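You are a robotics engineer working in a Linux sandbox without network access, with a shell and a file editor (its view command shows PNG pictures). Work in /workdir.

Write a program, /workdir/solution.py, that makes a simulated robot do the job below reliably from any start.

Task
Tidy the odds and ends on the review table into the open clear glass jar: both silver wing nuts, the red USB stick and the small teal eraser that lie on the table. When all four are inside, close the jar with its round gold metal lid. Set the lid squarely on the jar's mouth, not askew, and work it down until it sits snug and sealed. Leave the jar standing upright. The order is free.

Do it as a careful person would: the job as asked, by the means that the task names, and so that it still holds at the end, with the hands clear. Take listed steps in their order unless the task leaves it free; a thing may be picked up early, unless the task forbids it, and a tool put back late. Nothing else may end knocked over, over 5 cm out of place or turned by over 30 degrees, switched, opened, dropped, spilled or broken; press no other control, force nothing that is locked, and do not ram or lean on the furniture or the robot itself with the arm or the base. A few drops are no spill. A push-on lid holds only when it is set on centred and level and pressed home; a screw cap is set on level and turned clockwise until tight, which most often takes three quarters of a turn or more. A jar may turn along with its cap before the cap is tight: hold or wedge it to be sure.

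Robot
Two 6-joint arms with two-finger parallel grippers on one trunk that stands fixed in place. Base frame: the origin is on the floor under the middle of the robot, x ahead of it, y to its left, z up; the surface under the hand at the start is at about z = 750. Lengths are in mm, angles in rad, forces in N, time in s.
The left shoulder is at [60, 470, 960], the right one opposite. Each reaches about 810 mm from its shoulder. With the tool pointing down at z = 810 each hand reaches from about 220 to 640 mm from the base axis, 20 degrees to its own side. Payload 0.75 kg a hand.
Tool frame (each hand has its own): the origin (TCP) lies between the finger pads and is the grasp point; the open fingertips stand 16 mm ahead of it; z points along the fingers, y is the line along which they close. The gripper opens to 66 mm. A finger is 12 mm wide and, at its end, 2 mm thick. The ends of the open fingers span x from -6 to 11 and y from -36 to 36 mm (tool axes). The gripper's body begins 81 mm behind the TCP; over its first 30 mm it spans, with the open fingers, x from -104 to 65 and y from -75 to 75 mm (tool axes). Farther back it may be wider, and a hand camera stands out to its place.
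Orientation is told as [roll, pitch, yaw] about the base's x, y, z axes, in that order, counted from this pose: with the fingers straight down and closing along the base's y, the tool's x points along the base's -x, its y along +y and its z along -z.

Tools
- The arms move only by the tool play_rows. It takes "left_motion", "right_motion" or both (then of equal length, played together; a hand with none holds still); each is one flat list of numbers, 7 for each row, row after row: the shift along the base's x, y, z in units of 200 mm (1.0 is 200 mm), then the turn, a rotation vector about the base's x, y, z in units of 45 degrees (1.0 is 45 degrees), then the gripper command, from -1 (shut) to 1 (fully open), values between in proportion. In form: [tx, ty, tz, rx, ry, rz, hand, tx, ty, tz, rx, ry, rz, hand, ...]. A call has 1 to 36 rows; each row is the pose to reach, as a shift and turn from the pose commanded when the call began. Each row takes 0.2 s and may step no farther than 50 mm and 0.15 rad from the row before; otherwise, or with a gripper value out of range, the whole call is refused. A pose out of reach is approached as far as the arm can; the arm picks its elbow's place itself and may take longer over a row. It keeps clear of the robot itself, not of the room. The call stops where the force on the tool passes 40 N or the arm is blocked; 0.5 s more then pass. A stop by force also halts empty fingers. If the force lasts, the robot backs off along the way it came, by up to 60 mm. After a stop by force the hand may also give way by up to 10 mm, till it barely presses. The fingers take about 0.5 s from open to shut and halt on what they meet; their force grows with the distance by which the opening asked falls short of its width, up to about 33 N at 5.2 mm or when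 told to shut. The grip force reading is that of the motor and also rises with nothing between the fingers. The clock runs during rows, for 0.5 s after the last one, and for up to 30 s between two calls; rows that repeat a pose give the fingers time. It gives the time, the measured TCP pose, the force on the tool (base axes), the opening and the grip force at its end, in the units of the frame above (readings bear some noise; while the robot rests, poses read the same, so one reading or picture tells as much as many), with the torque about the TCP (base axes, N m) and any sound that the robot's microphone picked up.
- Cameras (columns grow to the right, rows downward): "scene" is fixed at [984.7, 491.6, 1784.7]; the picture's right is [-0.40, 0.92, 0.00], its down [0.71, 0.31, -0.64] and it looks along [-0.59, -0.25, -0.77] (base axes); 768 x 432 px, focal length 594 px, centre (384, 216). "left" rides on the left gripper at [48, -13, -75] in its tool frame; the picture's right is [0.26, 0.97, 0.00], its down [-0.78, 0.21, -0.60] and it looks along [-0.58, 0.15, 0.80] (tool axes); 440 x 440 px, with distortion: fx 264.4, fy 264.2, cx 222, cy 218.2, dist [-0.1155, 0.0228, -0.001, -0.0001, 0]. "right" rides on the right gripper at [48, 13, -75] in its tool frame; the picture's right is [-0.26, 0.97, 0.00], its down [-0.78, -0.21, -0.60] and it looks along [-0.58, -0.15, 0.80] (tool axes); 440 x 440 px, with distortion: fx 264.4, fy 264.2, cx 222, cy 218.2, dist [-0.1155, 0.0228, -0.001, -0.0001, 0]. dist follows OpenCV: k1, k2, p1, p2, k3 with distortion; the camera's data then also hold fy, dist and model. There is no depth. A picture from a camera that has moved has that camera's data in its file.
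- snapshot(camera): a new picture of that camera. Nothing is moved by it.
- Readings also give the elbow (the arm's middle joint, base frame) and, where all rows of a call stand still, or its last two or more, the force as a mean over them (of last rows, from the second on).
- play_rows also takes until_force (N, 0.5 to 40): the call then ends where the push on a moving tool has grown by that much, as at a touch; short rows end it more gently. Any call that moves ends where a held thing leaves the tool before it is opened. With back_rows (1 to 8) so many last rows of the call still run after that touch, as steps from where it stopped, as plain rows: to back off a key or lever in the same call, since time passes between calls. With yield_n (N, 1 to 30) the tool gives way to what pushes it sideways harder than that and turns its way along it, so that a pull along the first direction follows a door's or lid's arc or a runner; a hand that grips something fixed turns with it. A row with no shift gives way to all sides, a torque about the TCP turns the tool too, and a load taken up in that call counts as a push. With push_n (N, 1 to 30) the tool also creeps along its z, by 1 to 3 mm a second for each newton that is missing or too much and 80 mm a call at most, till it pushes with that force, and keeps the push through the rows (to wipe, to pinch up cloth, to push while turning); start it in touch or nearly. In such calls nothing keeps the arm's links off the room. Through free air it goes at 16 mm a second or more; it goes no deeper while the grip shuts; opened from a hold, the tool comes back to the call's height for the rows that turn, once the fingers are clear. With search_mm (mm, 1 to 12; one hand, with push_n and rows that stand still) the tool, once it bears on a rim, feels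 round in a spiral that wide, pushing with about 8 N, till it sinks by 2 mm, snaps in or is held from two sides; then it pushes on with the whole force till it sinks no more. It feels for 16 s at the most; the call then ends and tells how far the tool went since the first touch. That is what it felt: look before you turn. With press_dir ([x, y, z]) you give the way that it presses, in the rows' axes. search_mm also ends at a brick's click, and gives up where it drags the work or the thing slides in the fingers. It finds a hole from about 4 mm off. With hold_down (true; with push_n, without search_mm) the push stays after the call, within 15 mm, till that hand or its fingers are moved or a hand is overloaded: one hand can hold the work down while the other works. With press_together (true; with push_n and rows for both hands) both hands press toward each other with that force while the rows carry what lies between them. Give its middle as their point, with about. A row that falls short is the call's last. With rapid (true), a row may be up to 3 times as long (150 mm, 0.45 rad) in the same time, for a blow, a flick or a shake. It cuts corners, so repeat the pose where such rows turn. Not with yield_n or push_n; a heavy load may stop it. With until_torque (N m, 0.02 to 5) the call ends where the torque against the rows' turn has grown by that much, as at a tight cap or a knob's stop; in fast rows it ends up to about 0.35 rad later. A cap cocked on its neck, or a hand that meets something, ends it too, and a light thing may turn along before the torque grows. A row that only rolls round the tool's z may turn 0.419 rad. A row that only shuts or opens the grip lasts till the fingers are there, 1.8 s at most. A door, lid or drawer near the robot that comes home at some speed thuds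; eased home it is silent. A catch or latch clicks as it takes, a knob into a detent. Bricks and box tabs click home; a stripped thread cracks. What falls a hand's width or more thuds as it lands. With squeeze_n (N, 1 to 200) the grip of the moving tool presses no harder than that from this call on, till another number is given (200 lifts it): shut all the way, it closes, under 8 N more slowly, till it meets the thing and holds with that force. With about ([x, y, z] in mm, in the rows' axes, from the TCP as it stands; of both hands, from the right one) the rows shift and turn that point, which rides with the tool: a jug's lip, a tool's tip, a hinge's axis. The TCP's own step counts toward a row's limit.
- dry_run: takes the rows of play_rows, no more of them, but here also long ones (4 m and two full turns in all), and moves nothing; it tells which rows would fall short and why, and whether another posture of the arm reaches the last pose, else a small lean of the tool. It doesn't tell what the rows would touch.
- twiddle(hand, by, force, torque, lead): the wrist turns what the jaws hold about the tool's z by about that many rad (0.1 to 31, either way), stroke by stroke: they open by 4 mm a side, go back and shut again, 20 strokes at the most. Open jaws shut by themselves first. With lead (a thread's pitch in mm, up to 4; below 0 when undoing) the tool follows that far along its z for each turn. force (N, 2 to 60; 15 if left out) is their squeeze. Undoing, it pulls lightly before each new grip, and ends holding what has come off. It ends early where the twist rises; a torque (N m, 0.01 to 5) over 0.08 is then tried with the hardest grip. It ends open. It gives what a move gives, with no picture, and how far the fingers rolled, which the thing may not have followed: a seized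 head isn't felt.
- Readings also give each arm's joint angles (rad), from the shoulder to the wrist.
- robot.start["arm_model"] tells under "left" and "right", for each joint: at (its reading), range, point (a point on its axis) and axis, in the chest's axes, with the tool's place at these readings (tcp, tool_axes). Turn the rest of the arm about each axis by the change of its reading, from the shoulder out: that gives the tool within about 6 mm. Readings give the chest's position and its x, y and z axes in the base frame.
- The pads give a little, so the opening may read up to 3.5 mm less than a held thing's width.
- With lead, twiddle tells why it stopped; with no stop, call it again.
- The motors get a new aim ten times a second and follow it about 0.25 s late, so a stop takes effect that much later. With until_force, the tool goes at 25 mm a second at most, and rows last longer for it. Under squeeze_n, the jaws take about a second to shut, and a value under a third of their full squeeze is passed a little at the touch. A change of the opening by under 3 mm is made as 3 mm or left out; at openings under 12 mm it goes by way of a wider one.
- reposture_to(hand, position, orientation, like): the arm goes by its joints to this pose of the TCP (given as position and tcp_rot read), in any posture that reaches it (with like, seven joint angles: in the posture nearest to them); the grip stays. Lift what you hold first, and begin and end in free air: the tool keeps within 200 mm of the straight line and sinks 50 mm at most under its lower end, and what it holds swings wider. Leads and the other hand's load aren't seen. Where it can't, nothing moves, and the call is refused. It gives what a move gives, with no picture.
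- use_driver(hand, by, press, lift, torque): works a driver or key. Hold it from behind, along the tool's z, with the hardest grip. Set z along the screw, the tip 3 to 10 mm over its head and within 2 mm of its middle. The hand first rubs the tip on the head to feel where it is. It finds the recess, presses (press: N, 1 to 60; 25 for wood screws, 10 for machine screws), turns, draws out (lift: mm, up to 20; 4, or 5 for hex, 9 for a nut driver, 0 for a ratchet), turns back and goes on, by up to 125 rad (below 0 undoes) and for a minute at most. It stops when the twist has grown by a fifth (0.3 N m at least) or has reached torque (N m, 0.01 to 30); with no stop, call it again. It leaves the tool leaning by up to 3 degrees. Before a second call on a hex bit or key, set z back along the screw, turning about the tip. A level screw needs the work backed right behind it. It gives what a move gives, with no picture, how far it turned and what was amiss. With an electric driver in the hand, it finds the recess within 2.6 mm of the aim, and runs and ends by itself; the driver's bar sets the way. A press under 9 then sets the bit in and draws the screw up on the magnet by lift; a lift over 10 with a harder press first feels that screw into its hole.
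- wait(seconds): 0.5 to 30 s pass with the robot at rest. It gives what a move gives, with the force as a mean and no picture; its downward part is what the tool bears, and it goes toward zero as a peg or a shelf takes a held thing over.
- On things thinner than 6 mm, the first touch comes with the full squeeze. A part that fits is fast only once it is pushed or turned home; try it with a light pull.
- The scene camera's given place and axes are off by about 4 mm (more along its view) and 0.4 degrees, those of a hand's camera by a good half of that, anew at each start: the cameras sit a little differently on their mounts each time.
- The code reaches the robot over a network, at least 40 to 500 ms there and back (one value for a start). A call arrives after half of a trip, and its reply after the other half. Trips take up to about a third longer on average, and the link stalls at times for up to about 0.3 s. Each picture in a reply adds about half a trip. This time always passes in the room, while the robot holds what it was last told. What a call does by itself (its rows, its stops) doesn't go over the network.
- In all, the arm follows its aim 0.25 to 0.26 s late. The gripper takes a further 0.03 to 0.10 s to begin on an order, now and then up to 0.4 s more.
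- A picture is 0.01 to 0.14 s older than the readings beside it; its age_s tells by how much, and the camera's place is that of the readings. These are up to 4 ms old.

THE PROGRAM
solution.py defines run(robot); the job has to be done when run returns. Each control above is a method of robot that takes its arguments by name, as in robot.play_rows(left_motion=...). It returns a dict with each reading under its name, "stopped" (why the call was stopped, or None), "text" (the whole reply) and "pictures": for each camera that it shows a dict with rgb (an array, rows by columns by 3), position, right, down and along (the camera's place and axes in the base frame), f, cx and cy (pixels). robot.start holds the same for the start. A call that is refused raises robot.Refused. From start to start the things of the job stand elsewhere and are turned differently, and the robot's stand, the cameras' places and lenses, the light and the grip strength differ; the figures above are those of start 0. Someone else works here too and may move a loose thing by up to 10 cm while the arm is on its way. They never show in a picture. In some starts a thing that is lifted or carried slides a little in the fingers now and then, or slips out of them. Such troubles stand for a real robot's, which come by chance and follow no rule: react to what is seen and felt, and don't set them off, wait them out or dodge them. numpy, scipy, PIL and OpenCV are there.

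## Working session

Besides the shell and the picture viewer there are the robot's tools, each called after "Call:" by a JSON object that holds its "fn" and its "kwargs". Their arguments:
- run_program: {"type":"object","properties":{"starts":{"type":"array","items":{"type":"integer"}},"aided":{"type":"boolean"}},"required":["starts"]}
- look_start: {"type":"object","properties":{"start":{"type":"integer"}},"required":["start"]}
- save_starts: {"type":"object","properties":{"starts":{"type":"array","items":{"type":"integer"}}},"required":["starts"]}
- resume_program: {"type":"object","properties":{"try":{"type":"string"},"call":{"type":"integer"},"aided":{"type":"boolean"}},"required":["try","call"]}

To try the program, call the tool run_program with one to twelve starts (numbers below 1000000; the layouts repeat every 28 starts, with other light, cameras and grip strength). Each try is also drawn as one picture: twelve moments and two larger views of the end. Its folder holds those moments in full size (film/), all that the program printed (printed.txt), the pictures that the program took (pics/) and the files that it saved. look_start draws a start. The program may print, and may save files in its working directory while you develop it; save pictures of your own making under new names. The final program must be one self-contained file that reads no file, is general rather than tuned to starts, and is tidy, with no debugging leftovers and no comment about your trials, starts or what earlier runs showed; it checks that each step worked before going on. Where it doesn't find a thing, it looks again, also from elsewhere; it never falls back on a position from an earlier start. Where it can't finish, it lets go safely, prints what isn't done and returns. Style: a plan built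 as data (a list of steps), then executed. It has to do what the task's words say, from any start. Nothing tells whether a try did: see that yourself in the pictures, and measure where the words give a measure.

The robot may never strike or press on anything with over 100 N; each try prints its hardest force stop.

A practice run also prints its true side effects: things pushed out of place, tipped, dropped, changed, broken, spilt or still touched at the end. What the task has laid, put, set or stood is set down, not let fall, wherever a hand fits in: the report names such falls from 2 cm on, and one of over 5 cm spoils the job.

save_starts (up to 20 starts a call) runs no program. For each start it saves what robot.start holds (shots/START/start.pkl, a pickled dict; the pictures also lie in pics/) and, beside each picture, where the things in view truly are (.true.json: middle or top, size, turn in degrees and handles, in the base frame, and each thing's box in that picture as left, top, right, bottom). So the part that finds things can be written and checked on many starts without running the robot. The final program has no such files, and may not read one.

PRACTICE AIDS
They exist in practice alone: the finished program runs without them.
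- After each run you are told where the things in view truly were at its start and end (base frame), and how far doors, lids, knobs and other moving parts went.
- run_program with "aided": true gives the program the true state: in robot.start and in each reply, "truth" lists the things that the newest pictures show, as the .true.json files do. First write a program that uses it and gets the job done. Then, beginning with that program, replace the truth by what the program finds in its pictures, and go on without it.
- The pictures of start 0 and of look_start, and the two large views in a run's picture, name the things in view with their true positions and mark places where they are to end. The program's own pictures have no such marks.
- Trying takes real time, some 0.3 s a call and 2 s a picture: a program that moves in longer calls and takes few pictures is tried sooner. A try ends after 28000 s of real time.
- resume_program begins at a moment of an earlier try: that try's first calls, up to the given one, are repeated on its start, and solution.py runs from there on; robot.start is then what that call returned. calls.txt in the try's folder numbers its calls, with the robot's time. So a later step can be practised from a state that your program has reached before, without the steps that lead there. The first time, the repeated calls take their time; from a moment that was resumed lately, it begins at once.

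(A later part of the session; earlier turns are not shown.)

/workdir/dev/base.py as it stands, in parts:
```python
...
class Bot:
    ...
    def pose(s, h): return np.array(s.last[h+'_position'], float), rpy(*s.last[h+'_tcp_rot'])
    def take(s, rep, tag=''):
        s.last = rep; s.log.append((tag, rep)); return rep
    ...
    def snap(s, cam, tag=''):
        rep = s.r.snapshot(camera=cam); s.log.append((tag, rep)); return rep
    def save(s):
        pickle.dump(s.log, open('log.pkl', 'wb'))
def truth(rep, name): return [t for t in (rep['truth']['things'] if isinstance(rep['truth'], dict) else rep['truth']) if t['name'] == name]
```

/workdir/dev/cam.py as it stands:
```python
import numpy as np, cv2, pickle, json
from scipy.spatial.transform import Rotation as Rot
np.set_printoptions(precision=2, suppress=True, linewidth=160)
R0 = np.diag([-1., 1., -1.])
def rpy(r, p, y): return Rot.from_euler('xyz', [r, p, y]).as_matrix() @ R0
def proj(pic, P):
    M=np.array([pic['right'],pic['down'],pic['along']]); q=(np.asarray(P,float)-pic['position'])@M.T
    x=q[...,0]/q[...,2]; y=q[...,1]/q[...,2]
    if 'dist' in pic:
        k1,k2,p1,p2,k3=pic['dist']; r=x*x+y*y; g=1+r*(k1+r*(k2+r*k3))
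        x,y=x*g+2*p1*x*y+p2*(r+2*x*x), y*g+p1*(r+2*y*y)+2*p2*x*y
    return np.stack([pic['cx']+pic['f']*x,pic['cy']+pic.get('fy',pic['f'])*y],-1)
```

View /workdir/pics/a.png

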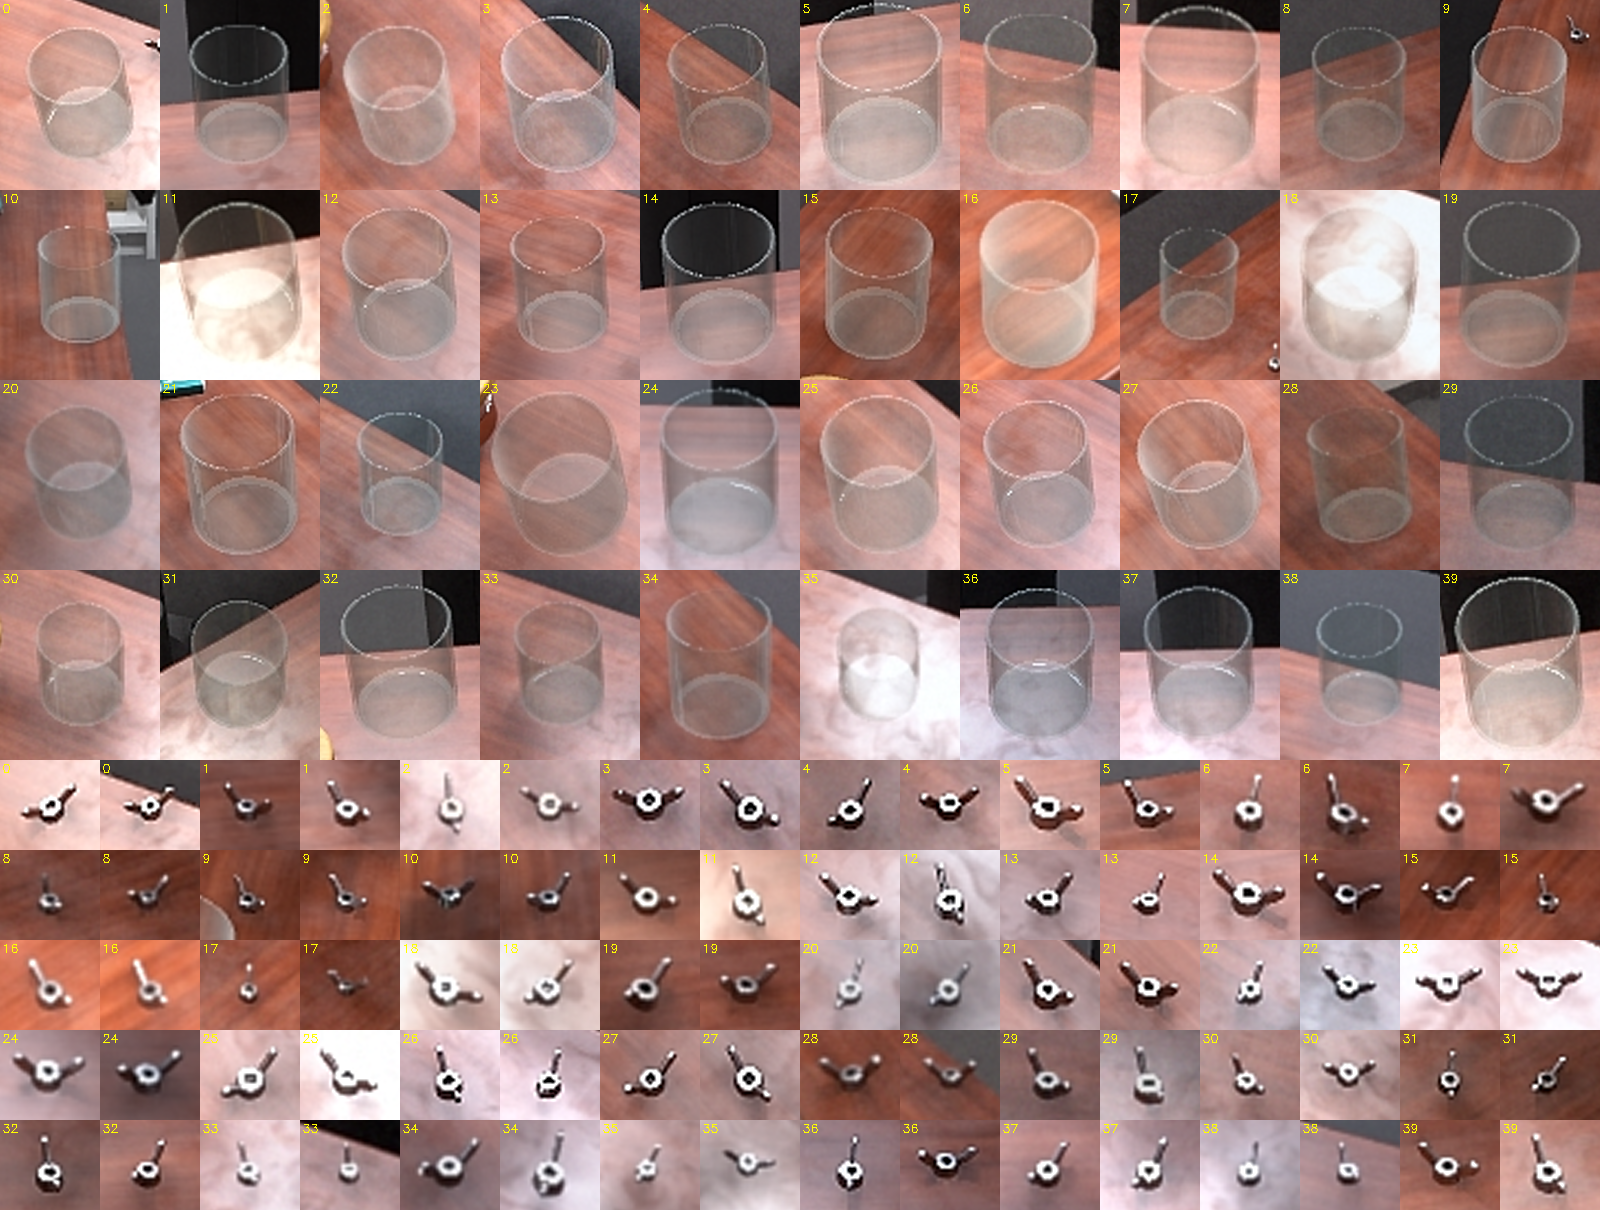

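```bash
cd /workdir/dev; cat > kin.py <<'EOF'
UPPER, FORE, HAND = 305.9, 300.0, 199.7
SHOULDER = {'left': np.array([60., 470., 960.]), 'right': np.array([60., -470., 960.])}
def Rx(a): return Rot.from_rotvec([a,0,0]).as_matrix()
def Ry(a): return Rot.from_rotvec([0,a,0]).as_matrix()
def Rz(a): return Rot.from_rotvec([0,0,a]).as_matrix()
FLANGE = np.array([[0,0,1.],[0,1,0],[-1,0,0]])
def fk(h, q):
    """q: azimuth, upper arm's pitch (down +), elbow bend, forearm roll, wrist pitch, wrist roll"""
    A = Rz(q[0]) @ Ry(q[1]); B = A @ Ry(q[2]); C = B @ Rx(q[3]) @ Ry(q[4]) @ Rx(q[5])
    return SHOULDER[h] + UPPER*A[:,0] + FORE*B[:,0] + HAND*C[:,0], C @ FLANGE
def ik(h, p, R, like=None):
    w = np.asarray(p) - HAND*R[:,2] - SHOULDER[h]; d = np.linalg.norm(w)
    c = (d*d - UPPER**2 - FORE**2)/(2*UPPER*FORE)
    if c > 0.9995: return None
    e = np.arccos(c); a = np.arctan2(w[1], w[0])
    s = np.arctan2(-w[2], np.hypot(w[0], w[1])) - np.arctan2(FORE*np.sin(e), UPPER+FORE*np.cos(e))
    W = (Rz(a) @ Ry(s+e)).T @ R @ FLANGE.T
    best = None
    for sg in (1,-1):
        b = sg*np.arccos(np.clip(W[0,0],-1,1))
        r1 = np.arctan2(sg*W[1,0], -sg*W[2,0]); r2 = np.arctan2(sg*W[0,1], sg*W[0,2])
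        q = np.array([a,s,e,r1,b,r2])
        cost = abs(r1) if like is None else np.abs(q-like)[3:].sum()
        if best is None or cost < best[0]: best = cost, q
    return best[1]
def aim(h, p, lean, roll=0.0, swing=0.0):
    """tool leaning outward from the shoulder by lean, rolled about own axis"""
    d = np.asarray(p) - SHOULDER[h]
    return Rz(np.arctan2(d[1], d[0]) + swing) @ Ry(-lean) @ R0 @ Rz(roll)
EOF
cat > t1.py <<'EOF'
from cam import *
exec(open('kin.py').read())
for run in ('003_start0','004_start5'):
  L=pickle.load(open(f'/workdir/runs/{run}/log.pkl','rb'))
  for tag,r in L[::3]:
    if 'time' not in r: continue
    for h in ('left','right'):
        q=ik(h,r[h+'_position'],rpy(*r[h+'_tcp_rot'])); j=np.array(r[h+'_joint angles'])[[0,1,3,4,5,6]]
        p,R=fk(h,q); np.set_printoptions(precision=3)
        print(h,q,j,(p-r[h+'_position']).round(2))
EOF
python3 t1.py
```

```text
left [ 0.761 -1.329  1.46   0.     1.477  0.76 ] [-0.761  0.045  1.656  0.     1.477 -0.761] [0. 0. 0.]
right [ 0.852 -1.161  1.598 -0.323  0.91   1.019] [ 0.852  0.213  1.794 -0.321  0.911  1.016] [-0. -0.  0.]
left [ 0.76  -1.329  1.461  0.002  1.475  0.759] [-0.761  0.045  1.656 -0.002  1.477 -0.761] [ 0.  0. -0.]
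right [ 0.96  -0.908  1.835 -1.519  0.674  2.25 ] [ 0.96   0.466  2.03  -1.518  0.674  2.248] [ 0. -0. -0.]
left [ 0.76  -1.33   1.463  0.001  1.474  0.76 ] [-0.761  0.045  1.658 -0.002  1.477 -0.761] [-0.  0. -0.]
right [ 0.901 -0.774  1.767  1.488 -0.644 -0.786] [ 0.901  0.6    1.962 -1.653  0.644  2.354] [-0. -0.  0.]
left [-0.564 -1.055  1.304  0.001  1.317  0.476] [ 0.564  0.319  1.501 -0.002  1.318 -0.476] [ 0. -0.  0.]
right [ 0.914 -1.108  1.71  -0.613  0.766  1.329] [ 0.915  0.267  1.906 -0.613  0.766  1.328] [0. 0. 0.]
left [-0.881 -1.216  1.273  0.002  1.526 -0.881] [ 0.881  0.159  1.468 -0.002  1.527  0.88 ] [0. 0. 0.]
right [ 0.852 -0.764  0.999 -0.     1.341  0.85 ] [0.852 0.611 1.194 0.002 1.342 0.848] [ 0.  0. -0.]
left [-0.654 -0.993  1.63  -1.318  0.616  1.779] [ 0.653  0.382  1.826  1.316  0.616 -1.778] [-0.  0.  0.]
right [ 0.851 -0.742  0.968  0.004  1.337  0.855] [0.852 0.634 1.164 0.003 1.337 0.853] [-0. -0. -0.]
left [-0.654 -0.988  1.607 -1.34   0.616  1.797] [ 0.654  0.387  1.801  1.339  0.616 -1.798] [-0. -0.  0.]
right [ 0.85  -0.725  0.939  0.018  1.372 -0.727] [ 0.85   0.649  1.136  0.017  1.372 -0.728] [-0. -0.  0.]
left [-0.654 -0.987  1.605 -1.343  0.617  1.8  ] [ 0.654  0.387  1.799  1.339  0.616 -1.798] [0. 0. 0.]
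right [ 0.854 -0.728  0.972 -0.002  1.341 -0.712] [ 0.853  0.648  1.166 -0.002  1.344 -0.712] [-0.  0.  0.]
left [-0.655 -0.986  1.604 -1.342  0.617  1.799] [ 0.654  0.389  1.799  1.339  0.616 -1.798] [0. 0. 0.]
right [ 0.854 -0.736  0.972 -0.001  1.347 -0.717] [ 0.853  0.641  1.166 -0.002  1.349 -0.717] [ 0. -0.  0.]
left [-0.655 -0.985  1.602 -1.341  0.617  1.798] [ 0.654  0.389  1.798  1.339  0.616 -1.798] [0. 0. 0.]
right [ 0.86  -0.742  0.96  -0.007  1.351  0.867] [ 0.86   0.634  1.154 -0.007  1.353  0.866] [0. 0. 0.]
```

```bash
cd /workdir/dev; cat > t2.py <<'EOF'
from cam import *
L=pickle.load(open('/workdir/runs/004_start5/log.pkl','rb'))
last=None;outs=[]
def finger(w,s):
    P=[]
    for x0,x1,z,o in ((-3.5,8.5,16,2),(-22,19,-29,25),(-28.5,28,-40,28),(-28.5,28,-48,28),(-21,21,-54,28)):
        for x in (x0,x1):
            P+= [(x,s*(w/2+(16-z)*.085),z),(x,s*(w/2+o),z)]
    return np.array(P)
for tag,r in L:
    if 'time' in r: last=r; continue
    for h in ('left','right'):
        if h not in r['pictures']: continue
        pic=r['pictures'][h]; p=np.array(last[h+'_position']);R=rpy(*last[h+'_tcp_rot'])
        print(h,R.T@(pic['position']-p),(np.array([pic['right'],pic['down'],pic['along']])@R).round(4).tolist(),pic['f'],pic['cx'],pic['cy'],pic['dist'])
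        im=pic['rgb'][...,::-1].copy()
        for s in (1,-1):
            F=finger(last[h+'_width'],s)
            F=np.array([a*t+b*(1-t) for a in F for b in F for t in (0,.25,.5)])
            M=np.array([pic['right'],pic['down'],pic['along']]);q=(p+F@R.T-pic['position'])@M.T
            ok=(q[:,2]>3)&(np.hypot(q[:,0],q[:,1])<1.7*q[:,2])
            uv=proj(pic,p+F[ok]@R.T)
            cv2.polylines(im,[cv2.convexHull(uv.astype(np.int32))],True,(0,255,0))
        outs.append(im)
cv2.imwrite('/workdir/pics/a.png',np.hstack([outs[0],outs[3],outs[5]]))
EOF
python3 t2.py
```

```text
left [ 47.34 -12.92 -73.59] [[0.2558, 0.9668, 0.0001], [-0.7752, 0.2052, -0.5975], [-0.5776, 0.1526, 0.8019]] 264.4 222.0 218.2 [-0.12  0.02 -0.   -0.    0.  ]
left [ 47.38 -12.83 -73.76] [[0.2555, 0.9667, -0.0002], [-0.7762, 0.205, -0.5963], [-0.5764, 0.1525, 0.8029]] 264.4 222.0 218.2 [-0.12  0.02 -0.   -0.    0.  ]
left [ 47.29 -12.74 -73.81] [[0.2552, 0.9668, 0.0], [-0.776, 0.2049, -0.5965], [-0.5767, 0.1522, 0.8026]] 264.4 222.0 218.2 [-0.12  0.02 -0.   -0.    0.  ]
right [ 47.86  12.67 -74.93] [[-0.2567, 0.9665, -0.0004], [-0.7757, -0.2064, -0.5963], [-0.5765, -0.1528, 0.8027]] 264.4 222.0 218.2 [-0.12  0.02 -0.   -0.    0.  ]
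left [ 47.47 -12.61 -73.9 ] [[0.2552, 0.9669, 0.0002], [-0.7759, 0.2049, -0.5967], [-0.5769, 0.152, 0.8026]] 264.4 222.0 218.2 [-0.12  0.02 -0.   -0.    0.  ]
right [ 47.64  12.33 -74.97] [[-0.2577, 0.9662, 0.0013], [-0.7753, -0.206, -0.597], [-0.5765, -0.1548, 0.8022]] 264.4 222.0 218.2 [-0.12  0.02 -0.   -0.    0.  ]
```

View /workdir/pics/a.png

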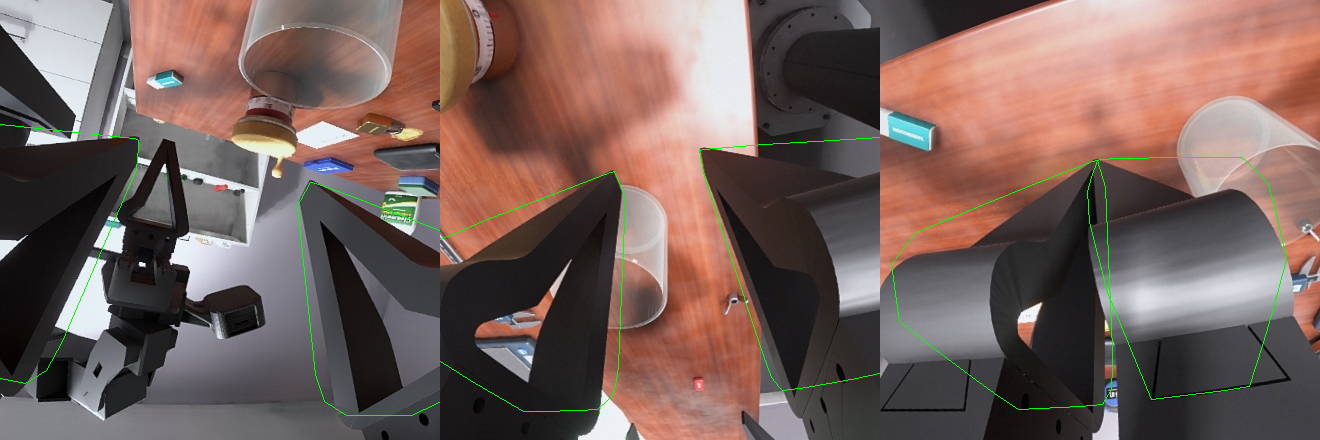

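```bash
cd /workdir/dev; cat > e3.py <<'EOF'
def run(robot):
    b = Bot(robot); rng=np.random.default_rng(int(abs(robot.start['left_position'][0])*10))
    lid = np.array(truth(robot.start,'lid')[0]['centre']); jar=np.array(truth(robot.start,'glass storage jar')[0]['centre'])
    qc={h:ik(h,*b.pose(h)) for h in SHOULDER}
    def jmove(h,q,tag,hold=0):
        q0=qc[h].copy(); n=1
        while True:
            P=[fk(h,q0+(q-q0)*i/n) for i in range(n+1)]
            if all(np.linalg.norm(a[0]-c[0])<40 and Rot.from_matrix(a[1]@c[1].T).magnitude()<0.13 for a,c in zip(P,P[1:])): break
            n+=1
        for k in range(0,n,30):
            p0,Ra=P[k]; rows=[]
            for p,R in P[k+1:k+31]+[P[min(n,k+30)]]*hold:
                rows+=[*((p-p0)/200),*(Rot.from_matrix(R@Ra.T).as_rotvec()/(np.pi/4)),1.0]
            r=robot.play_rows(**{h+'_motion':[float(x) for x in rows]})
        qc[h]=q.copy(); r['qc']=q.copy(); r['hand']=h; b.take(r,tag)
        extra=[l for l in r['text'].split('\n') if 'reach' in l or 'stop' in l]
        print(tag,h,r['time'],np.degrees(ik(h,*b.pose(h),like=q)-q),extra)
    park={h:ik(h,[330,s*480,1000],aim(h,[330,s*480,1000],0)) for h,s in (('left',1),('right',-1))}
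    for h in park: jmove(h,park[h],'park')
    for h in ('right','left'):
        cam=np.array([48,13*(1 if h=='right' else -1),-75.]); sg=1 if h=='right' else -1
        CM=np.array([[-0.2567*sg, 0.9665, 0],[-0.7757, -0.2064*sg, -0.5963],[-0.5765, -0.1528*sg, 0.8027]])
        n=0
        while n<(14 if h=='right' else 8):
            p=np.array([rng.uniform(280,600),rng.uniform(-350,100) if h=='right' else rng.uniform(-50,350),rng.uniform(920,1020)])
            R=aim(h,p,rng.uniform(-0.1,1.2),rng.uniform(-2,2),rng.uniform(-.3,.3))
            q=ik(h,p,R,qc[h])
            if q is None or q[2]<0.35 or q[4]<0.25 or abs(q[3])>1.2 or q[4]>2 or abs(q[5])>2.6 or q[2]>2.5: continue
            ok=True
            for c in (lid,jar+[0,0,40],jar-[0,0,40]):
                v=CM@(R.T@(c-p)-cam)
                if v[2]<0 or v[2]>330: ok=False;break
                u=v[:2]/v[2]
                if not ((abs(u[0])<0.62 and -0.7<u[1]<-0.35) or (abs(u[0])<0.2 and -0.7<u[1]<0.3)): ok=False
            if not ok: continue
            if min(fk(h,qc[h]+(q-qc[h])*t)[0][2] for t in np.linspace(0,1,12))<905: continue
            n+=1
            jmove(h,q,'view'); b.snap(h)
            if n%3==0:
                for k in range(8):
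                    jmove(h,qc[h]+rng.normal(0,1,6)*[.012,.02,.02,.03,.03,.03],'small',hold=k%2*3)
                b.snap(h)
        jmove(h,park[h],'park')
    b.snap('scene')
    b.save()
EOF
cat base.py kin.py e3.py > ../solution.py
```

```text
(no output)
```

Call:
{"fn": "run_program", "kwargs": {"starts": [3,12,21], "aided": true}}

```text
start 3: the program ran to its end; ended at 139 s after 103 calls; force stops 0; side effects: none; picture: runs/005_start3/film.png
truly, at the start (base frame, mm): wing nut middle [451.0, 167.0, 760.0], turned -40.0 degrees; glass storage jar middle [341.0, 7.0, 797.0], turned -32.0 degrees; wing nut middle [462.0, 241.0, 760.0], turned 102.0 degrees; usb stick middle [354.0, 345.0, 754.0], turned -73.0 degrees; eraser middle [392.0, -350.0, 756.0], turned -3.0 degrees; lid middle [470.0, -120.0, 825.0], turned -90.0 degrees; dial middle [470.0, -120.0, 798.0], turned to 0.0 degrees (shut 0.0, open 355.0); kitchen timer middle [470.0, -120.0, 767.0], turned -90.0 degrees; padlock middle [640.0, -100.0, 757.0], turned -70.0 degrees; index card middle [625.0, -230.0, 751.0], turned -87.0 degrees
truly, at the end (base frame, mm): wing nut middle [451.0, 167.0, 760.0], turned -40.0 degrees; glass storage jar middle [341.0, 7.0, 797.0], turned -32.0 degrees; wing nut middle [462.0, 241.0, 760.0], turned 102.0 degrees; usb stick middle [354.0, 345.0, 754.0], turned -73.0 degrees; eraser middle [392.0, -350.0, 756.0], turned -3.0 degrees; rubber stamp middle [630.0, -380.0, 785.0], turned -90.0 degrees; scale power button middle [644.0, 346.0, 768.0], slid to -0.0 (shut 0.0, open 2.0); lid middle [470.0, -120.0, 825.0], turned -90.0 degrees; dial middle [470.0, -120.0, 798.0], turned to 0.0 degrees (shut 0.0, open 355.0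); small carton lid middle [701.0, 599.0, 779.0], turned to -0.0 degrees (shut 0.0, open 150.0); tare button middle [644.0, 254.0, 768.0], slid to -0.0 (shut 0.0, open 2.0)
truly, parts that move: dial turns from 0 (shut) to 355 (open) degrees: 0 at the start, 0 to 0 on the way, 0 at the end; scale power button slides from 0 (shut) to 2 (open) mm: -0 at the start, -0 to -0 on the way, -0 at the end; small carton lid turns from 0 (shut) to 150 (open) degrees: -0 at the start, -0 to -0 on the way, -0 at the end; tare button slides from 0 (shut) to 2 (open) mm: -0 at the start, -0 to -0 on the way, -0 at the end; calliper slider slides from 0 (shut) to 145 (open) mm: 12 at the start, 12 to 12 on the way, 12 at the end; torch button slides from 0 (shut) to 2 (open) mm: -0 at the start, -0 to -0 on the way, -0 at the end
.16 -1.27  0.43  1.09] []
small right 52.3 [ 0.43  1.21  0.81 -1.14 -0.26  1.05] []
small right 53.7 [ 0.52  0.98  0.98 -1.02 -0.06  1.08] []
small right 54.5 [ 0.55  0.68  0.84 -0.72 -0.    0.77] []
small right 55.9 [ 0.26  1.2   0.89 -1.13 -0.03  1.04] []
view right 62.5 [ 0.14  1.04 -2.46 -0.23  3.75  0.47] []
view right 69.5 [ 0.11  1.85 -0.73 -0.99  0.8   0.11] []
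view right 70.6 [ 0.71  1.44 -0.77 -2.31  0.95  1.89] []
small right 71.6 [ 0.36  1.04 -0.35 -1.87  0.28  1.41] []
small right 73.0 [ 0.57 -0.2  -0.26 -1.82  0.7   1.61] []
small right 73.8 [ 0.67  0.72 -0.37 -2.15  0.09  1.91] []
small right 75.2 [ 0.3   1.37 -0.41 -1.75  0.33  1.63] []
small right 76.1 [ 0.6   1.27  0.8  -2.16  0.45  1.51] []
small right 77.5 [ 0.33  1.37  0.49 -1.32  0.12  1.34] []
small right 78.3 [ 0.61  0.31  0.55 -1.51  0.47  1.56] []
small right 79.7 [ 0.48  0.13  0.07 -2.21  0.57  1.81] []
view right 81.7 [ 0.14 -0.74  0.49 -0.81 -0.06  0.73] []
view right 83.2 [ 0.29  1.09  0.19 -0.43  0.05  0.66] []
park right 86.8 [-0.46  0.73 -1.22  0.93  1.01 -0.48] []
view left 90.5 [-0.21 -0.45  1.    1.19  0.18 -0.85] []
view left 94.5 [ 0.23 -0.22  0.58 -0.89  0.2  -0.02] []
view left 97.2 [ 0.16  1.49  0.52 -0.13 -0.27  0.18] []
small left 98.3 [ 0.19  1.35  1.11  0.1  -0.12 -0.06] []
small left 99.7 [-0.34  1.52  1.01  0.74 -0.31 -0.42] []
small left 100.5 [-0.03  1.55  0.91  0.38 -0.52  0.11] []
small left 102.0 [-0.1   1.53  0.99  0.16 -0.49 -0.43] []
small left 102.8 [-0.21  0.55  0.98  0.59 -0.28 -0.31] []
small left 104.2 [ 0.14 -0.46  0.71  0.42 -0.47 -0.42] []
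small left 105.1 [ 0.03  1.3   0.49  0.66 -0.61 -0.62] []
small left 106.5 [ 0.04  0.83  0.11  0.39 -0.28 -0.52] []
view left 111.3 [ 0.25  0.44 -0.96 -1.55  2.27  0.93] []
view left 117.1 [-0.38  1.4   0.37  0.91  0.01 -0.68] []
view left 118.3 [-0.22  1.34  0.14  1.23  0.41 -1.36] []
small left 119.2 [-0.09  1.35  0.29  0.91 -0.13 -1.51] []
small left 120.6 [-0.28  1.38  0.18  0.77  0.05 -0.72] []
small left 121.5 [-0.32  1.41  0.88  0.46 -0.3  -0.7 ] []
small left 122.9 [-0.27  0.48  0.64  0.5   0.09 -0.4 ] []
small left 123.7 [-0.46  1.27  0.73  0.98  0.02 -0.68] []
small left 125.1 [-0.32  1.34  0.75  1.41  0.3  -1.41] []
small left 125.9 [-0.07  0.78  0.2   0.85 -0.16 -0.35] []
small left 127.3 [-0.43 -0.47  0.86  1.16  0.11 -1.04] []
view left 131.3 [ 0.49 -0.39  0.78 -0.81 -0.05 -0.18] []
view left 135.1 [-0.22  1.47 -0.02  0.94  0.27 -0.55] []
park left 138.7 [ 0.25  0.72 -0.67 -0.53  0.24  0.36] []

start 12: the program ran to its end; ended at 123 s after 103 calls; force stops 0; side effects: none; picture: runs/005_start12/film.png
truly, at the start (base frame, mm): wing nut middle [441.0, 101.0, 760.0], turned 100.0 degrees; glass storage jar middle [411.0, 6.0, 797.0], turned -62.0 degrees; wing nut middle [470.0, 198.0, 760.0], turned 57.0 degrees; usb stick middle [367.0, 366.0, 754.0], turned 11.0 degrees; eraser middle [448.0, -337.0, 756.0], turned 13.0 degrees; lid middle [470.0, -170.0, 825.0], turned -90.0 degrees; dial middle [470.0, -170.0, 798.0], turned to 0.0 degrees (shut 0.0, open 355.0); kitchen timer middle [470.0, -170.0, 767.0], turned -90.0 degrees; padlock middle [640.0, -150.0, 757.0], turned -70.0 degrees; digital calliper middle [624.0, 49.0, 754.0], turned -90.0 degrees; index card middle [625.0, -280.0, 751.0], turned -87.0 degrees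; calliper slider middle [633.0, 106.0, 757.0], slid to 12.0 (shut 0.0, open 145.0)
truly, at the end (base frame, mm): wing nut middle [441.0, 101.0, 760.0], turned 100.0 degrees; glass storage jar middle [411.0, 6.0, 797.0], turned -62.0 degrees; wing nut middle [470.0, 198.0, 760.0], turned 57.0 degrees; usb stick middle [367.0, 366.0, 754.0], turned 11.0 degrees; eraser middle [448.0, -337.0, 756.0], turned 13.0 degrees; rubber stamp middle [630.0, -430.0, 785.0], turned -90.0 degrees; lid middle [470.0, -170.0, 825.0], turned -90.0 degrees; dial middle [470.0, -170.0, 798.0], turned to 0.0 degrees (shut 0.0, open 355.0); kitchen timer middle [470.0, -170.0, 767.0], turned -90.0 degrees; scale power button middle [644.0, 296.0, 768.0], slid to -0.0 (shut 0.0, open 2.0); index card middle [625.0, -280.0, 751.0], turned -87.0 degrees; carton middle [700.0, 547.0, 765.0], turned -26.0 degrees
truly, parts that move: dial turns from 0 (shut) to 355 (open) degrees: 0 at the start, 0 to 0 on the way, 0 at the end; calliper slider slides from 0 (shut) to 145 (open) mm: 12 at the start, 12 to 12 on the way, 12 at the end; scale power button slides from 0 (shut) to 2 (open) mm: -0 at the start, -0 to -0 on the way, -0 at the end; small carton lid turns from 0 (shut) to 150 (open) degrees: -0 at the start, -0 to -0 on the way, -0 at the end; tare button slides from 0 (shut) to 2 (open) mm: -0 at the start, -0 to -0 on the way, -0 at the end; torch button slides from 0 (shut) to 2 (open) mm: -0 at the start, -0 to -0 on the way, -0 at the end
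7  0.21 -0.75  0.57  0.49] []
small right 51.5 [ 0.27  1.28 -0.13 -0.92  0.47  0.36] []
small right 52.9 [ 0.18  1.05 -1.   -1.32  0.6   0.66] []
small right 53.8 [ 0.02  0.16 -0.7  -0.91  0.22  0.28] []
small right 55.2 [ 0.04  0.13 -0.23 -0.7   0.2   0.06] []
view right 56.9 [ 0.25  1.35 -1.54 -2.2   1.88  1.5 ] []
view right 58.2 [ 0.23 -0.8   0.47 -1.27  0.76  1.07] []
view right 60.3 [ 0.33  0.29 -0.57 -0.38  1.17  0.73] []
small right 61.4 [ 0.11  0.28  0.24 -0.26  1.52  0.11] []
small right 63.1 [ 0.13 -1.32 -0.25 -1.17  0.32  1.25] []
small right 63.9 [ 0.32 -1.37  0.73 -2.53  1.16  2.58] []
small right 65.4 [ 0.43 -1.02  0.37 -2.34  1.08  2.65] []
small right 66.2 [ 0.53 -0.68  0.79 -0.95  0.16  1.1 ] []
small right 67.7 [ 0.48 -1.34  0.57 -0.32  0.64  0.49] []
small right 68.6 [ 0.7  -0.91  0.19 -1.62  0.91  2.21] []
small right 70.2 [ 0.62  0.24  0.28 -4.53  0.99  4.62] []
view right 73.7 [-0.45 -0.62  0.19  1.32  0.5  -1.04] []
view right 77.4 [ 0.26 -0.18 -0.5  -1.46  1.12  1.22] []
park right 81.1 [-0.59  0.38 -0.99  0.82  0.62 -0.59] []
view left 84.6 [ 0.34 -1.45  0.7  -1.15  0.33  1.41] []
view left 88.5 [ 0.32  0.16  0.15 -1.11  0.7   0.14] []
view left 92.6 [ 0.    1.27  0.19  0.75  0.2  -0.68] []
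small left 93.7 [-0.14 -0.    1.2   0.23 -0.59 -0.35] []
small left 95.1 [ 0.19 -0.72  0.56  0.63 -0.26 -0.81] []
small left 96.0 [-0.05 -1.11  1.45  0.44 -0.04 -0.71] []
small left 97.5 [-0.07 -0.52  0.48  0.18 -0.01 -0.08] []
small left 98.3 [-0.35  1.4   0.63  0.9   0.31 -0.53] []
small left 99.8 [-0.39  1.01  0.71  0.76  0.29 -0.64] []
small left 100.6 [-0.13 -0.8   0.44  1.45 -0.35 -1.26] []
small left 102.1 [-0.37 -0.83  0.75  1.89 -0.2  -2.06] []
view left 104.0 [-0.45  0.31  0.09  3.69 -0.02 -3.33] []
view left 105.7 [-0.26 -1.3   1.65  0.18 -0.82 -0.82] []
view left 106.9 [ 0.14 -1.19  1.95 -0.19 -1.04 -0.29] []
small left 108.0 [ 0.17 -0.94  1.63 -0.11 -0.21  0.01] []
small left 109.7 [ 0.03 -1.14  2.05  0.3  -1.09 -0.72] []
small left 110.5 [-0.22 -0.69  1.44  0.69 -1.19 -0.27] []
small left 112.0 [-0.14 -1.1   2.24  0.33 -1.34 -0.33] []
small left 112.8 [ 0.17 -0.94  2.17  0.03 -0.78 -0.51] []
small left 114.3 [ 0.08 -0.79  1.52  0.22 -0.84 -0.22] []
small left 115.2 [ 0.1   0.55  1.45  0.49 -1.19 -0.6 ] []
small left 116.6 [-0.2  -0.15  2.25  0.17 -1.31 -0.22] []
view left 118.4 [ 0.08  0.95  2.39  0.03 -1.38  0.02] []
view left 119.7 [ 0.04  1.25  0.78  0.07 -0.16  0.73] []
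park left 123.2 [ 1.07  0.24 -0.97 -1.1   1.16  1.12] []

start 21: the simulator could not run this start; take another
```

```bash
cd /workdir/dev; cat > t3.py <<'EOF'
from cam import *
exec(open('kin.py').read())
def jac(h,q):
    p,R=fk(h,q);J=[]
    for i in range(6):
        d=q.copy();d[i]+=1e-5;p2,R2=fk(h,d);J.append(np.r_[(p2-p)/1e-5/1000,Rot.from_matrix(R2@R.T).as_rotvec()/1e-5])
    return np.array(J).T
img=np.full((4*230,6*260,3),255,np.uint8);row=0
for run in ('005_start3','005_start12'):
  L=pickle.load(open(f'/workdir/runs/{run}/log.pkl','rb'))
  for h in ('right','left'):
    E=[];T=[];D=[];prev=None;Q=[]
    for tag,r in L:
        if r.get('hand')!=h: continue
        q=ik(h,r[h+'_position'],rpy(*r[h+'_tcp_rot']),like=r['qc'])
        tau=jac(h,q).T@np.r_[r[h+'_force'],r[h+'_wrist_torque']]
        if prev is not None: E.append(np.degrees(q-r['qc']));T.append(tau);D.append(np.degrees(q-prev));Q.append(q)
        prev=q
    E,T,D,Q=map(np.array,(E,T,D,Q))
    print(run,h)
    for j in range(6):
        A=np.c_[T[:,j],np.ones(len(T))];c=np.linalg.lstsq(A,E[:,j],rcond=None)[0]
        up=D[:,j]>.5;dn=D[:,j]<-.5
        print(' j',j,'deg/Nm,off',c,'res',(E[:,j]-A@c).std().round(2),'E up',np.percentile(E[up,j],[20,50,80]),'dn',np.percentile(E[dn,j],[20,50,80]),'tau',np.median(T[up,j]).round(2),np.median(T[dn,j]).round(2))
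        ts=max(abs(T[:,j]).max(),.01)
        cv2.line(img,(j*260,row*230+115),(j*260+250,row*230+115),(200,200,200));cv2.line(img,(j*260+130,row*230),(j*260+130,row*230+220),(200,200,200))
        for e,t,d in zip(E[:,j],T[:,j],D[:,j]): cv2.circle(img,(int(j*260+130+t/ts*120),int(row*230+115-e*40)),2,(0,0,255) if d>.5 else (255,0,0) if d<-.5 else (0,150,0),-1)
    row+=1
cv2.imwrite('/workdir/pics/a.png',img)
EOF
python3 t3.py
```

```text
005_start3 right
 j 0 deg/Nm,off [0.16 0.16] res 0.35 E up [-0.39  0.05  0.12] dn [0.18 0.25 0.49] tau 0.0 0.41
 j 1 deg/Nm,off [0.02 0.46] res 0.89 E up [-1.02 -0.92 -0.58] dn [1.04 1.13 1.31] tau 1.91 0.11
 j 2 deg/Nm,off [0.08 0.21] res 0.65 E up [-0.74 -0.35  0.17] dn [0.49 0.83 1.02] tau -4.91 5.44
 j 3 deg/Nm,off [-0.03 -0.63] res 1.06 E up [-1.85 -0.49 -0.26] dn [-1.16 -0.72  0.24] tau 0.07 0.01
 j 4 deg/Nm,off [0.05 0.25] res 0.77 E up [-0.57 -0.06  0.2 ] dn [0.04 0.59 0.91] tau 0.13 -2.49
 j 5 deg/Nm,off [-6.34  0.49] res 0.88 E up [-0.05  0.54  1.06] dn [0.04 0.47 1.12] tau -0.02 0.02
005_start3 left
 j 0 deg/Nm,off [ 0.17 -0.07] res 0.24 E up [-0.29  0.23  0.25] dn [-0.21  0.03  0.14] tau -0.49 0.04
 j 1 deg/Nm,off [0.05 0.78] res 0.71 E up [-0.41 -0.3   0.04] dn [1.35 1.4  1.5 ] tau 2.12 0.13
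 j 2 deg/Nm,off [0.04 0.49] res 0.48 E up [-0.15  0.14  0.4 ] dn [0.61 0.78 0.97] tau -4.68 4.78
 j 3 deg/Nm,off [0.74 0.44] res 0.71 E up [0.1  0.92 1.2 ] dn [-0.53  0.39  0.85] tau -0.05 -0.02
 j 4 deg/Nm,off [0.07 0.02] res 0.51 E up [-0.28 -0.    0.2 ] dn [-0.27  0.06  0.28] tau -0.48 -0.32
 j 5 deg/Nm,off [ 0.54 -0.47] res 0.54 E up [-0.7  -0.42 -0.05] dn [-0.81 -0.49 -0.11] tau 0.0 0.06
005_start12 right
 j 0 deg/Nm,off [0.07 0.14] res 0.58 E up [0.05 0.25 0.36] dn [-0.6   0.27  0.76] tau -0.29 0.35
 j 1 deg/Nm,off [ 0.02 -0.13] res 0.77 E up [-1.29 -0.8  -0.66] dn [0.29 0.48 0.79] tau 1.56 0.04
 j 2 deg/Nm,off [ 0.13 -0.19] res 0.4 E up [-0.99 -0.67 -0.35] dn [0.13 0.37 0.73] tau -4.15 5.28
 j 3 deg/Nm,off [ 1.61 -0.61] res 1.89 E up [-1.99 -1.01  0.92] dn [-1.59 -1.04  2.11] tau 0.04 0.11
 j 4 deg/Nm,off [-0.09  0.8 ] res 0.56 E up [0.11 0.41 0.65] dn [0.66 1.16 1.51] tau 0.92 -0.52
 j 5 deg/Nm,off [-2.84  0.39] res 1.91 E up [0.1  1.07 2.05] dn [-2.69  0.42  1.6 ] tau 0.02 0.03
005_start12 left
 j 0 deg/Nm,off [ 0.05 -0.01] res 0.3 E up [-0.07  0.06  0.32] dn [0.01 0.09 0.16] tau -0.16 0.63
 j 1 deg/Nm,off [ 0.21 -0.35] res 0.81 E up [-1.23 -1.11 -0.88] dn [0.95 1.13 1.27] tau 1.04 1.74
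 j 2 deg/Nm,off [0.14 0.99] res 0.67 E up [0.09 0.44 0.78] dn [1.04 2.06 2.24] tau -3.92 4.42
 j 3 deg/Nm,off [1.48 0.41] res 0.92 E up [-0.19  0.18  0.44] dn [0.07 0.63 0.9 ] tau -0.13 0.08
 j 4 deg/Nm,off [-0.06 -0.35] res 0.66 E up [-1.28 -0.93  0.19] dn [-0.21 -0.04  0.2 ] tau 1.82 0.19
 j 5 deg/Nm,off [-2.28 -0.46] res 0.89 E up [-0.75 -0.35  0.07] dn [-0.91 -0.22  0.3 ] tau -0.06 0.06
```

View /workdir/pics/a.png

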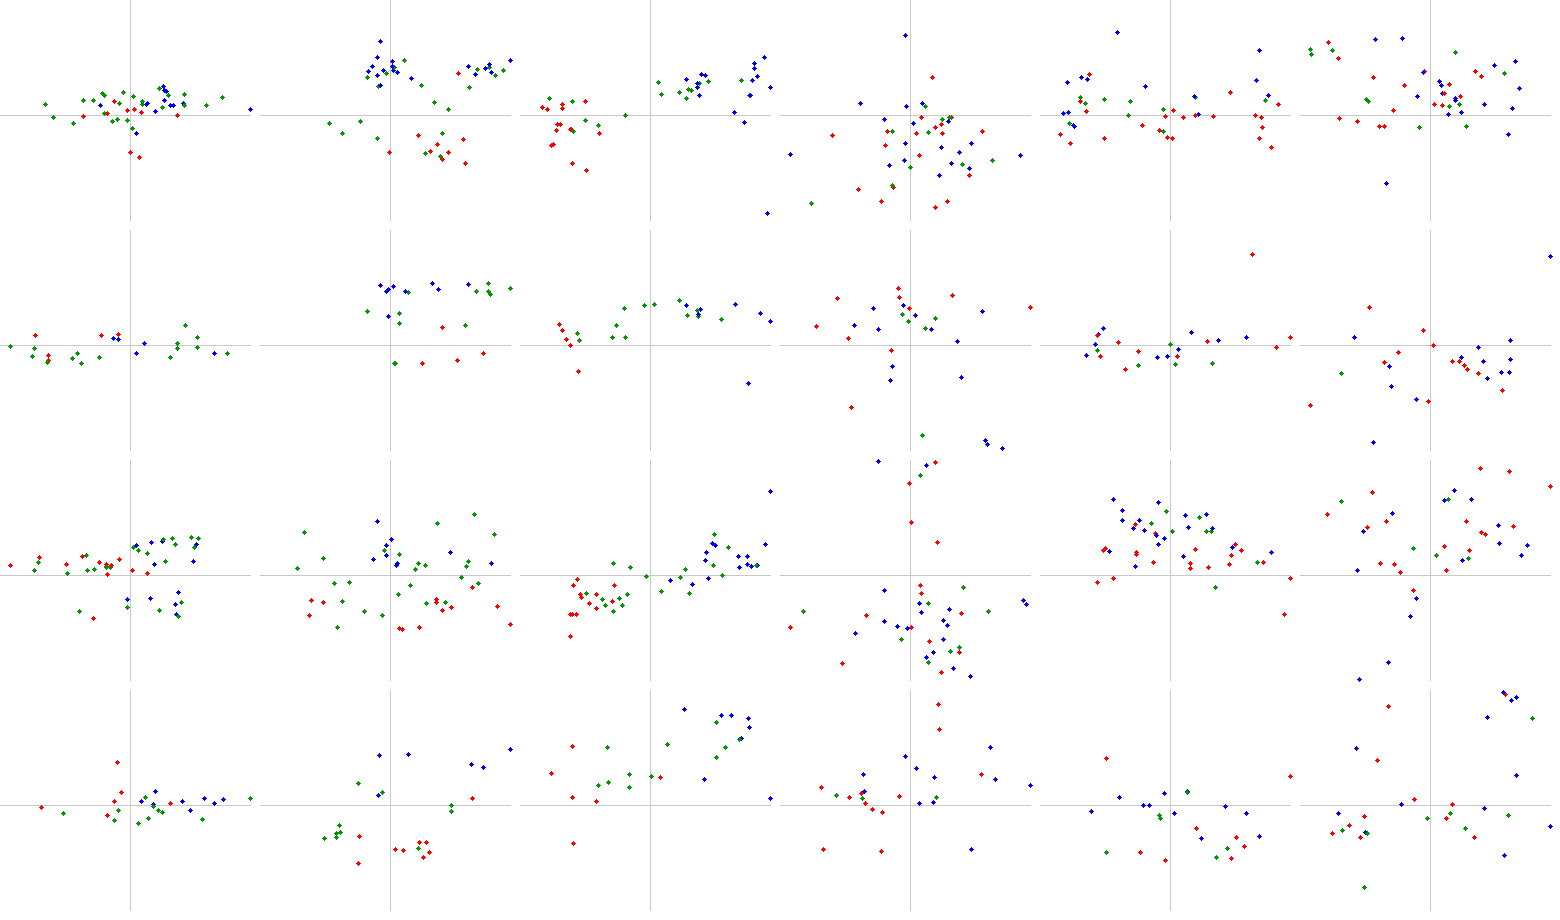

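```bash
cd /workdir/dev; cat >> cam.py <<'EOF'
def ring(c,r,z,n=60):
    a=np.linspace(0,2*np.pi,n,endpoint=False); return np.c_[c[0]+r*np.cos(a),c[1]+r*np.sin(a),np.full(n,z)]
def draw(im,pic,P,col=(0,255,0),sc=1):
    for u in proj(pic,P):
        if np.all(np.abs(u)<3000): cv2.circle(im,tuple(np.round((u+.5)*sc-.5).astype(int).tolist()),0,col,-1)
def grid(o,c):
    o=list(o)
    while len(o)%c: o.append(o[0]*0)
    return np.vstack([np.hstack(o[i:i+c]) for i in range(0,len(o),c)])
def things(s):
    d={}
    for t in json.load(open(f'/workdir/shots/{s}/pics/000_scene.true.json'))['things']: d.setdefault(t['name'],[]).append(t)
    return d
def views(run):
    L=pickle.load(open(f'/workdir/runs/{run}/log.pkl','rb')); last=None
    for tag,r in L:
        if 'time' in r: last=r
        else:
            for h,pic in r['pictures'].items(): yield h,pic,last,tag
EOF
cat > t4.py <<'EOF'
from cam import *
o=[]
for s in (3,12):
    T=things(s);lid=T['lid'][0]['centre'];jar=T['glass storage jar'][0]['centre']
    V=[v for v in views(f'005_start{s}') if v[0]!='scene']
    for h,pic,last,_ in V[0::5]:
        im=pic['rgb'][...,::-1].copy()
        for P in (ring(lid,42.5,837,150),ring(jar,42.5,844,150),ring(jar,42.5,750,150)): draw(im,pic,P)
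        o.append(im[::-1,::-1])
cv2.imwrite('/workdir/pics/a.png',grid(o,4))
EOF
python3 t4.py
```

```text
(no output)
```

View /workdir/pics/a.png

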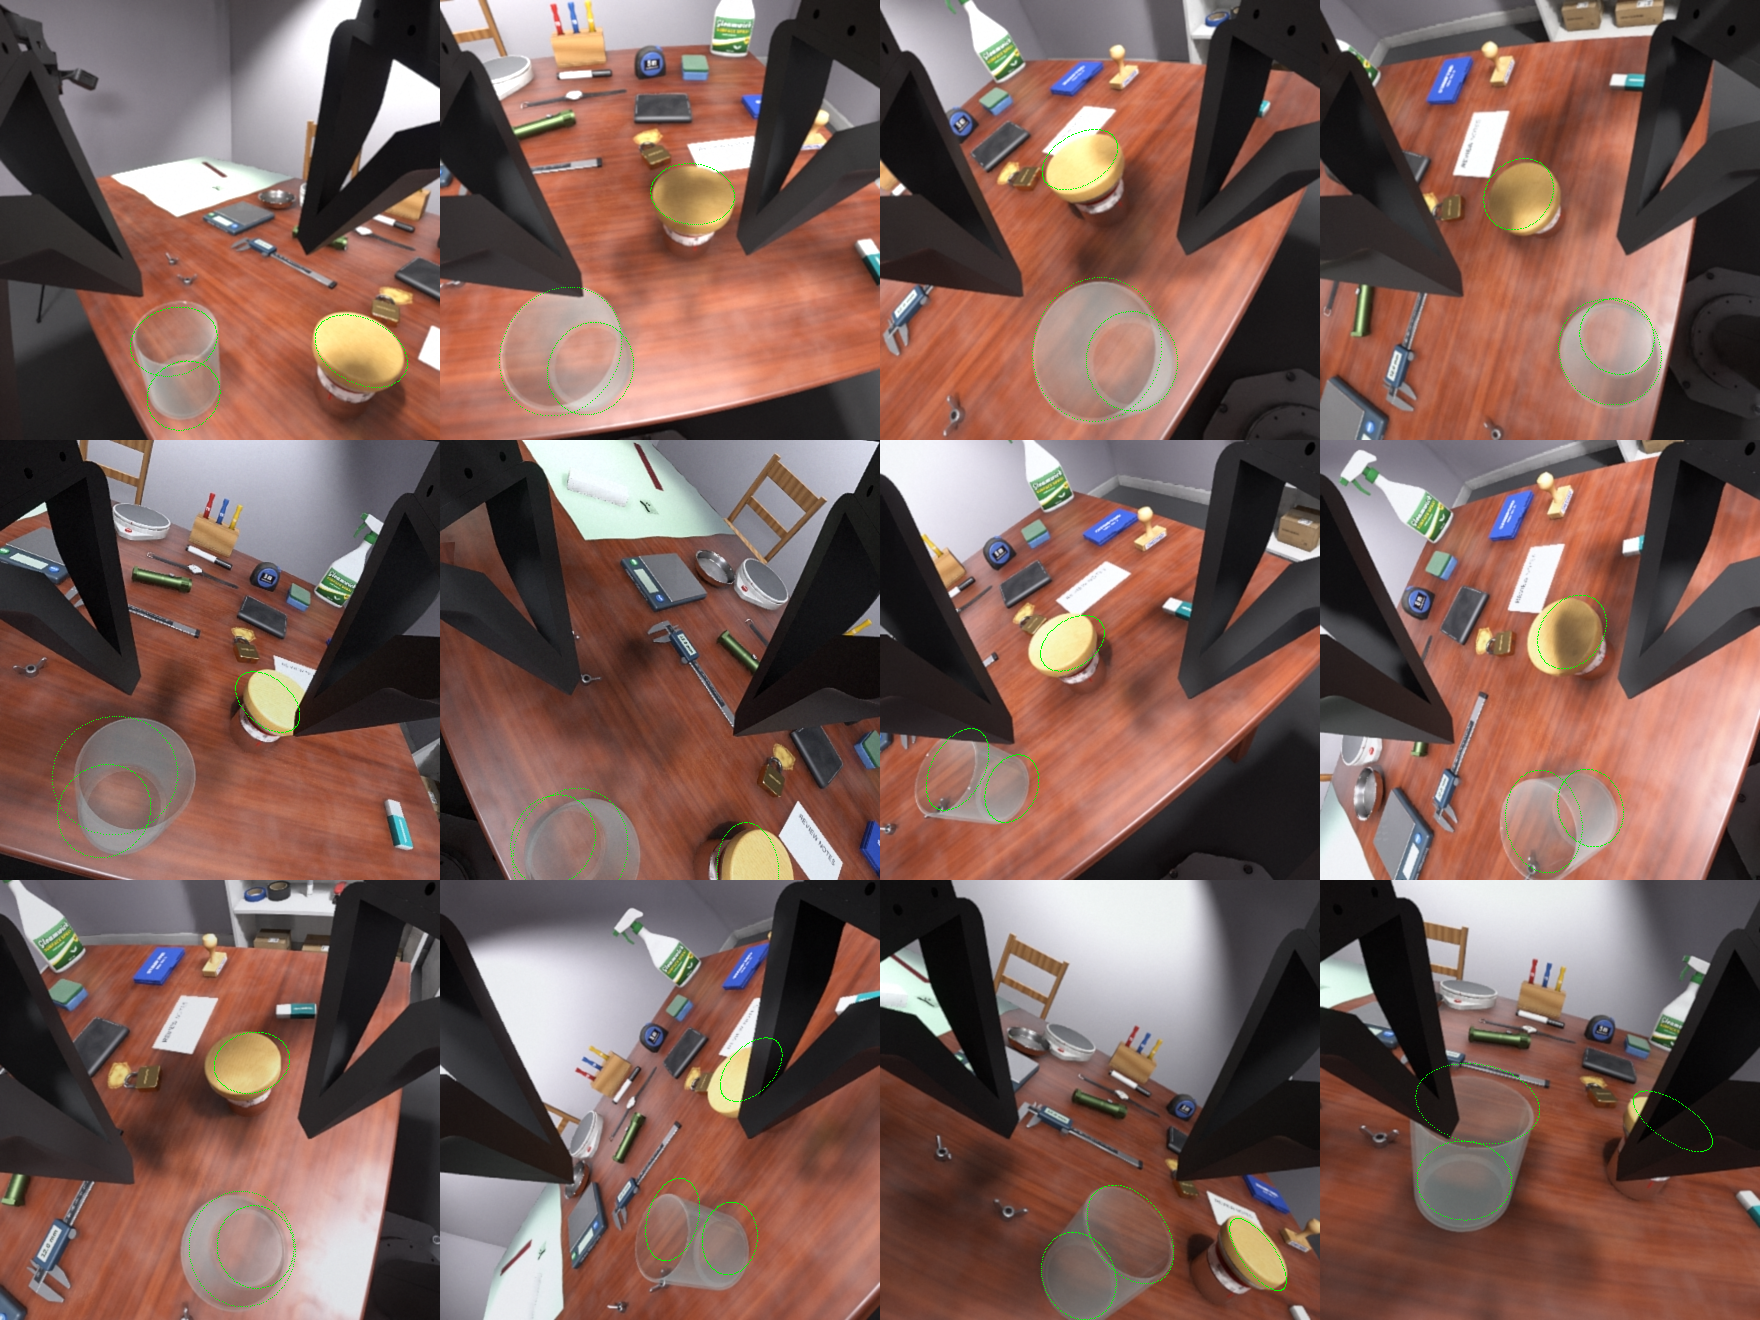

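```bash
cd /workdir/dev; cat > t4.py <<'EOF'
from cam import *
o=[]
for s,idx in ((3,(0,5,20)),(12,(1,11,21))):
    T=things(s);lid=T['lid'][0]['centre'];jar=T['glass storage jar'][0]['centre']
    V=[v for v in views(f'005_start{s}') if v[0]!='scene']
    for i in idx:
        h,pic,last,_=V[i]
        u=proj(pic,np.array(jar)+[0,0,10]); k=2.8
        o.append(cv2.warpAffine(pic['rgb'][...,::-1],np.array([[-k,0,260+k*u[0]],[0,-k,260+k*u[1]]]),(520,520),flags=cv2.INTER_CUBIC))
cv2.imwrite('/workdir/pics/a.png',grid(o,3))
EOF
python3 t4.py
```

```text
(no output)
```

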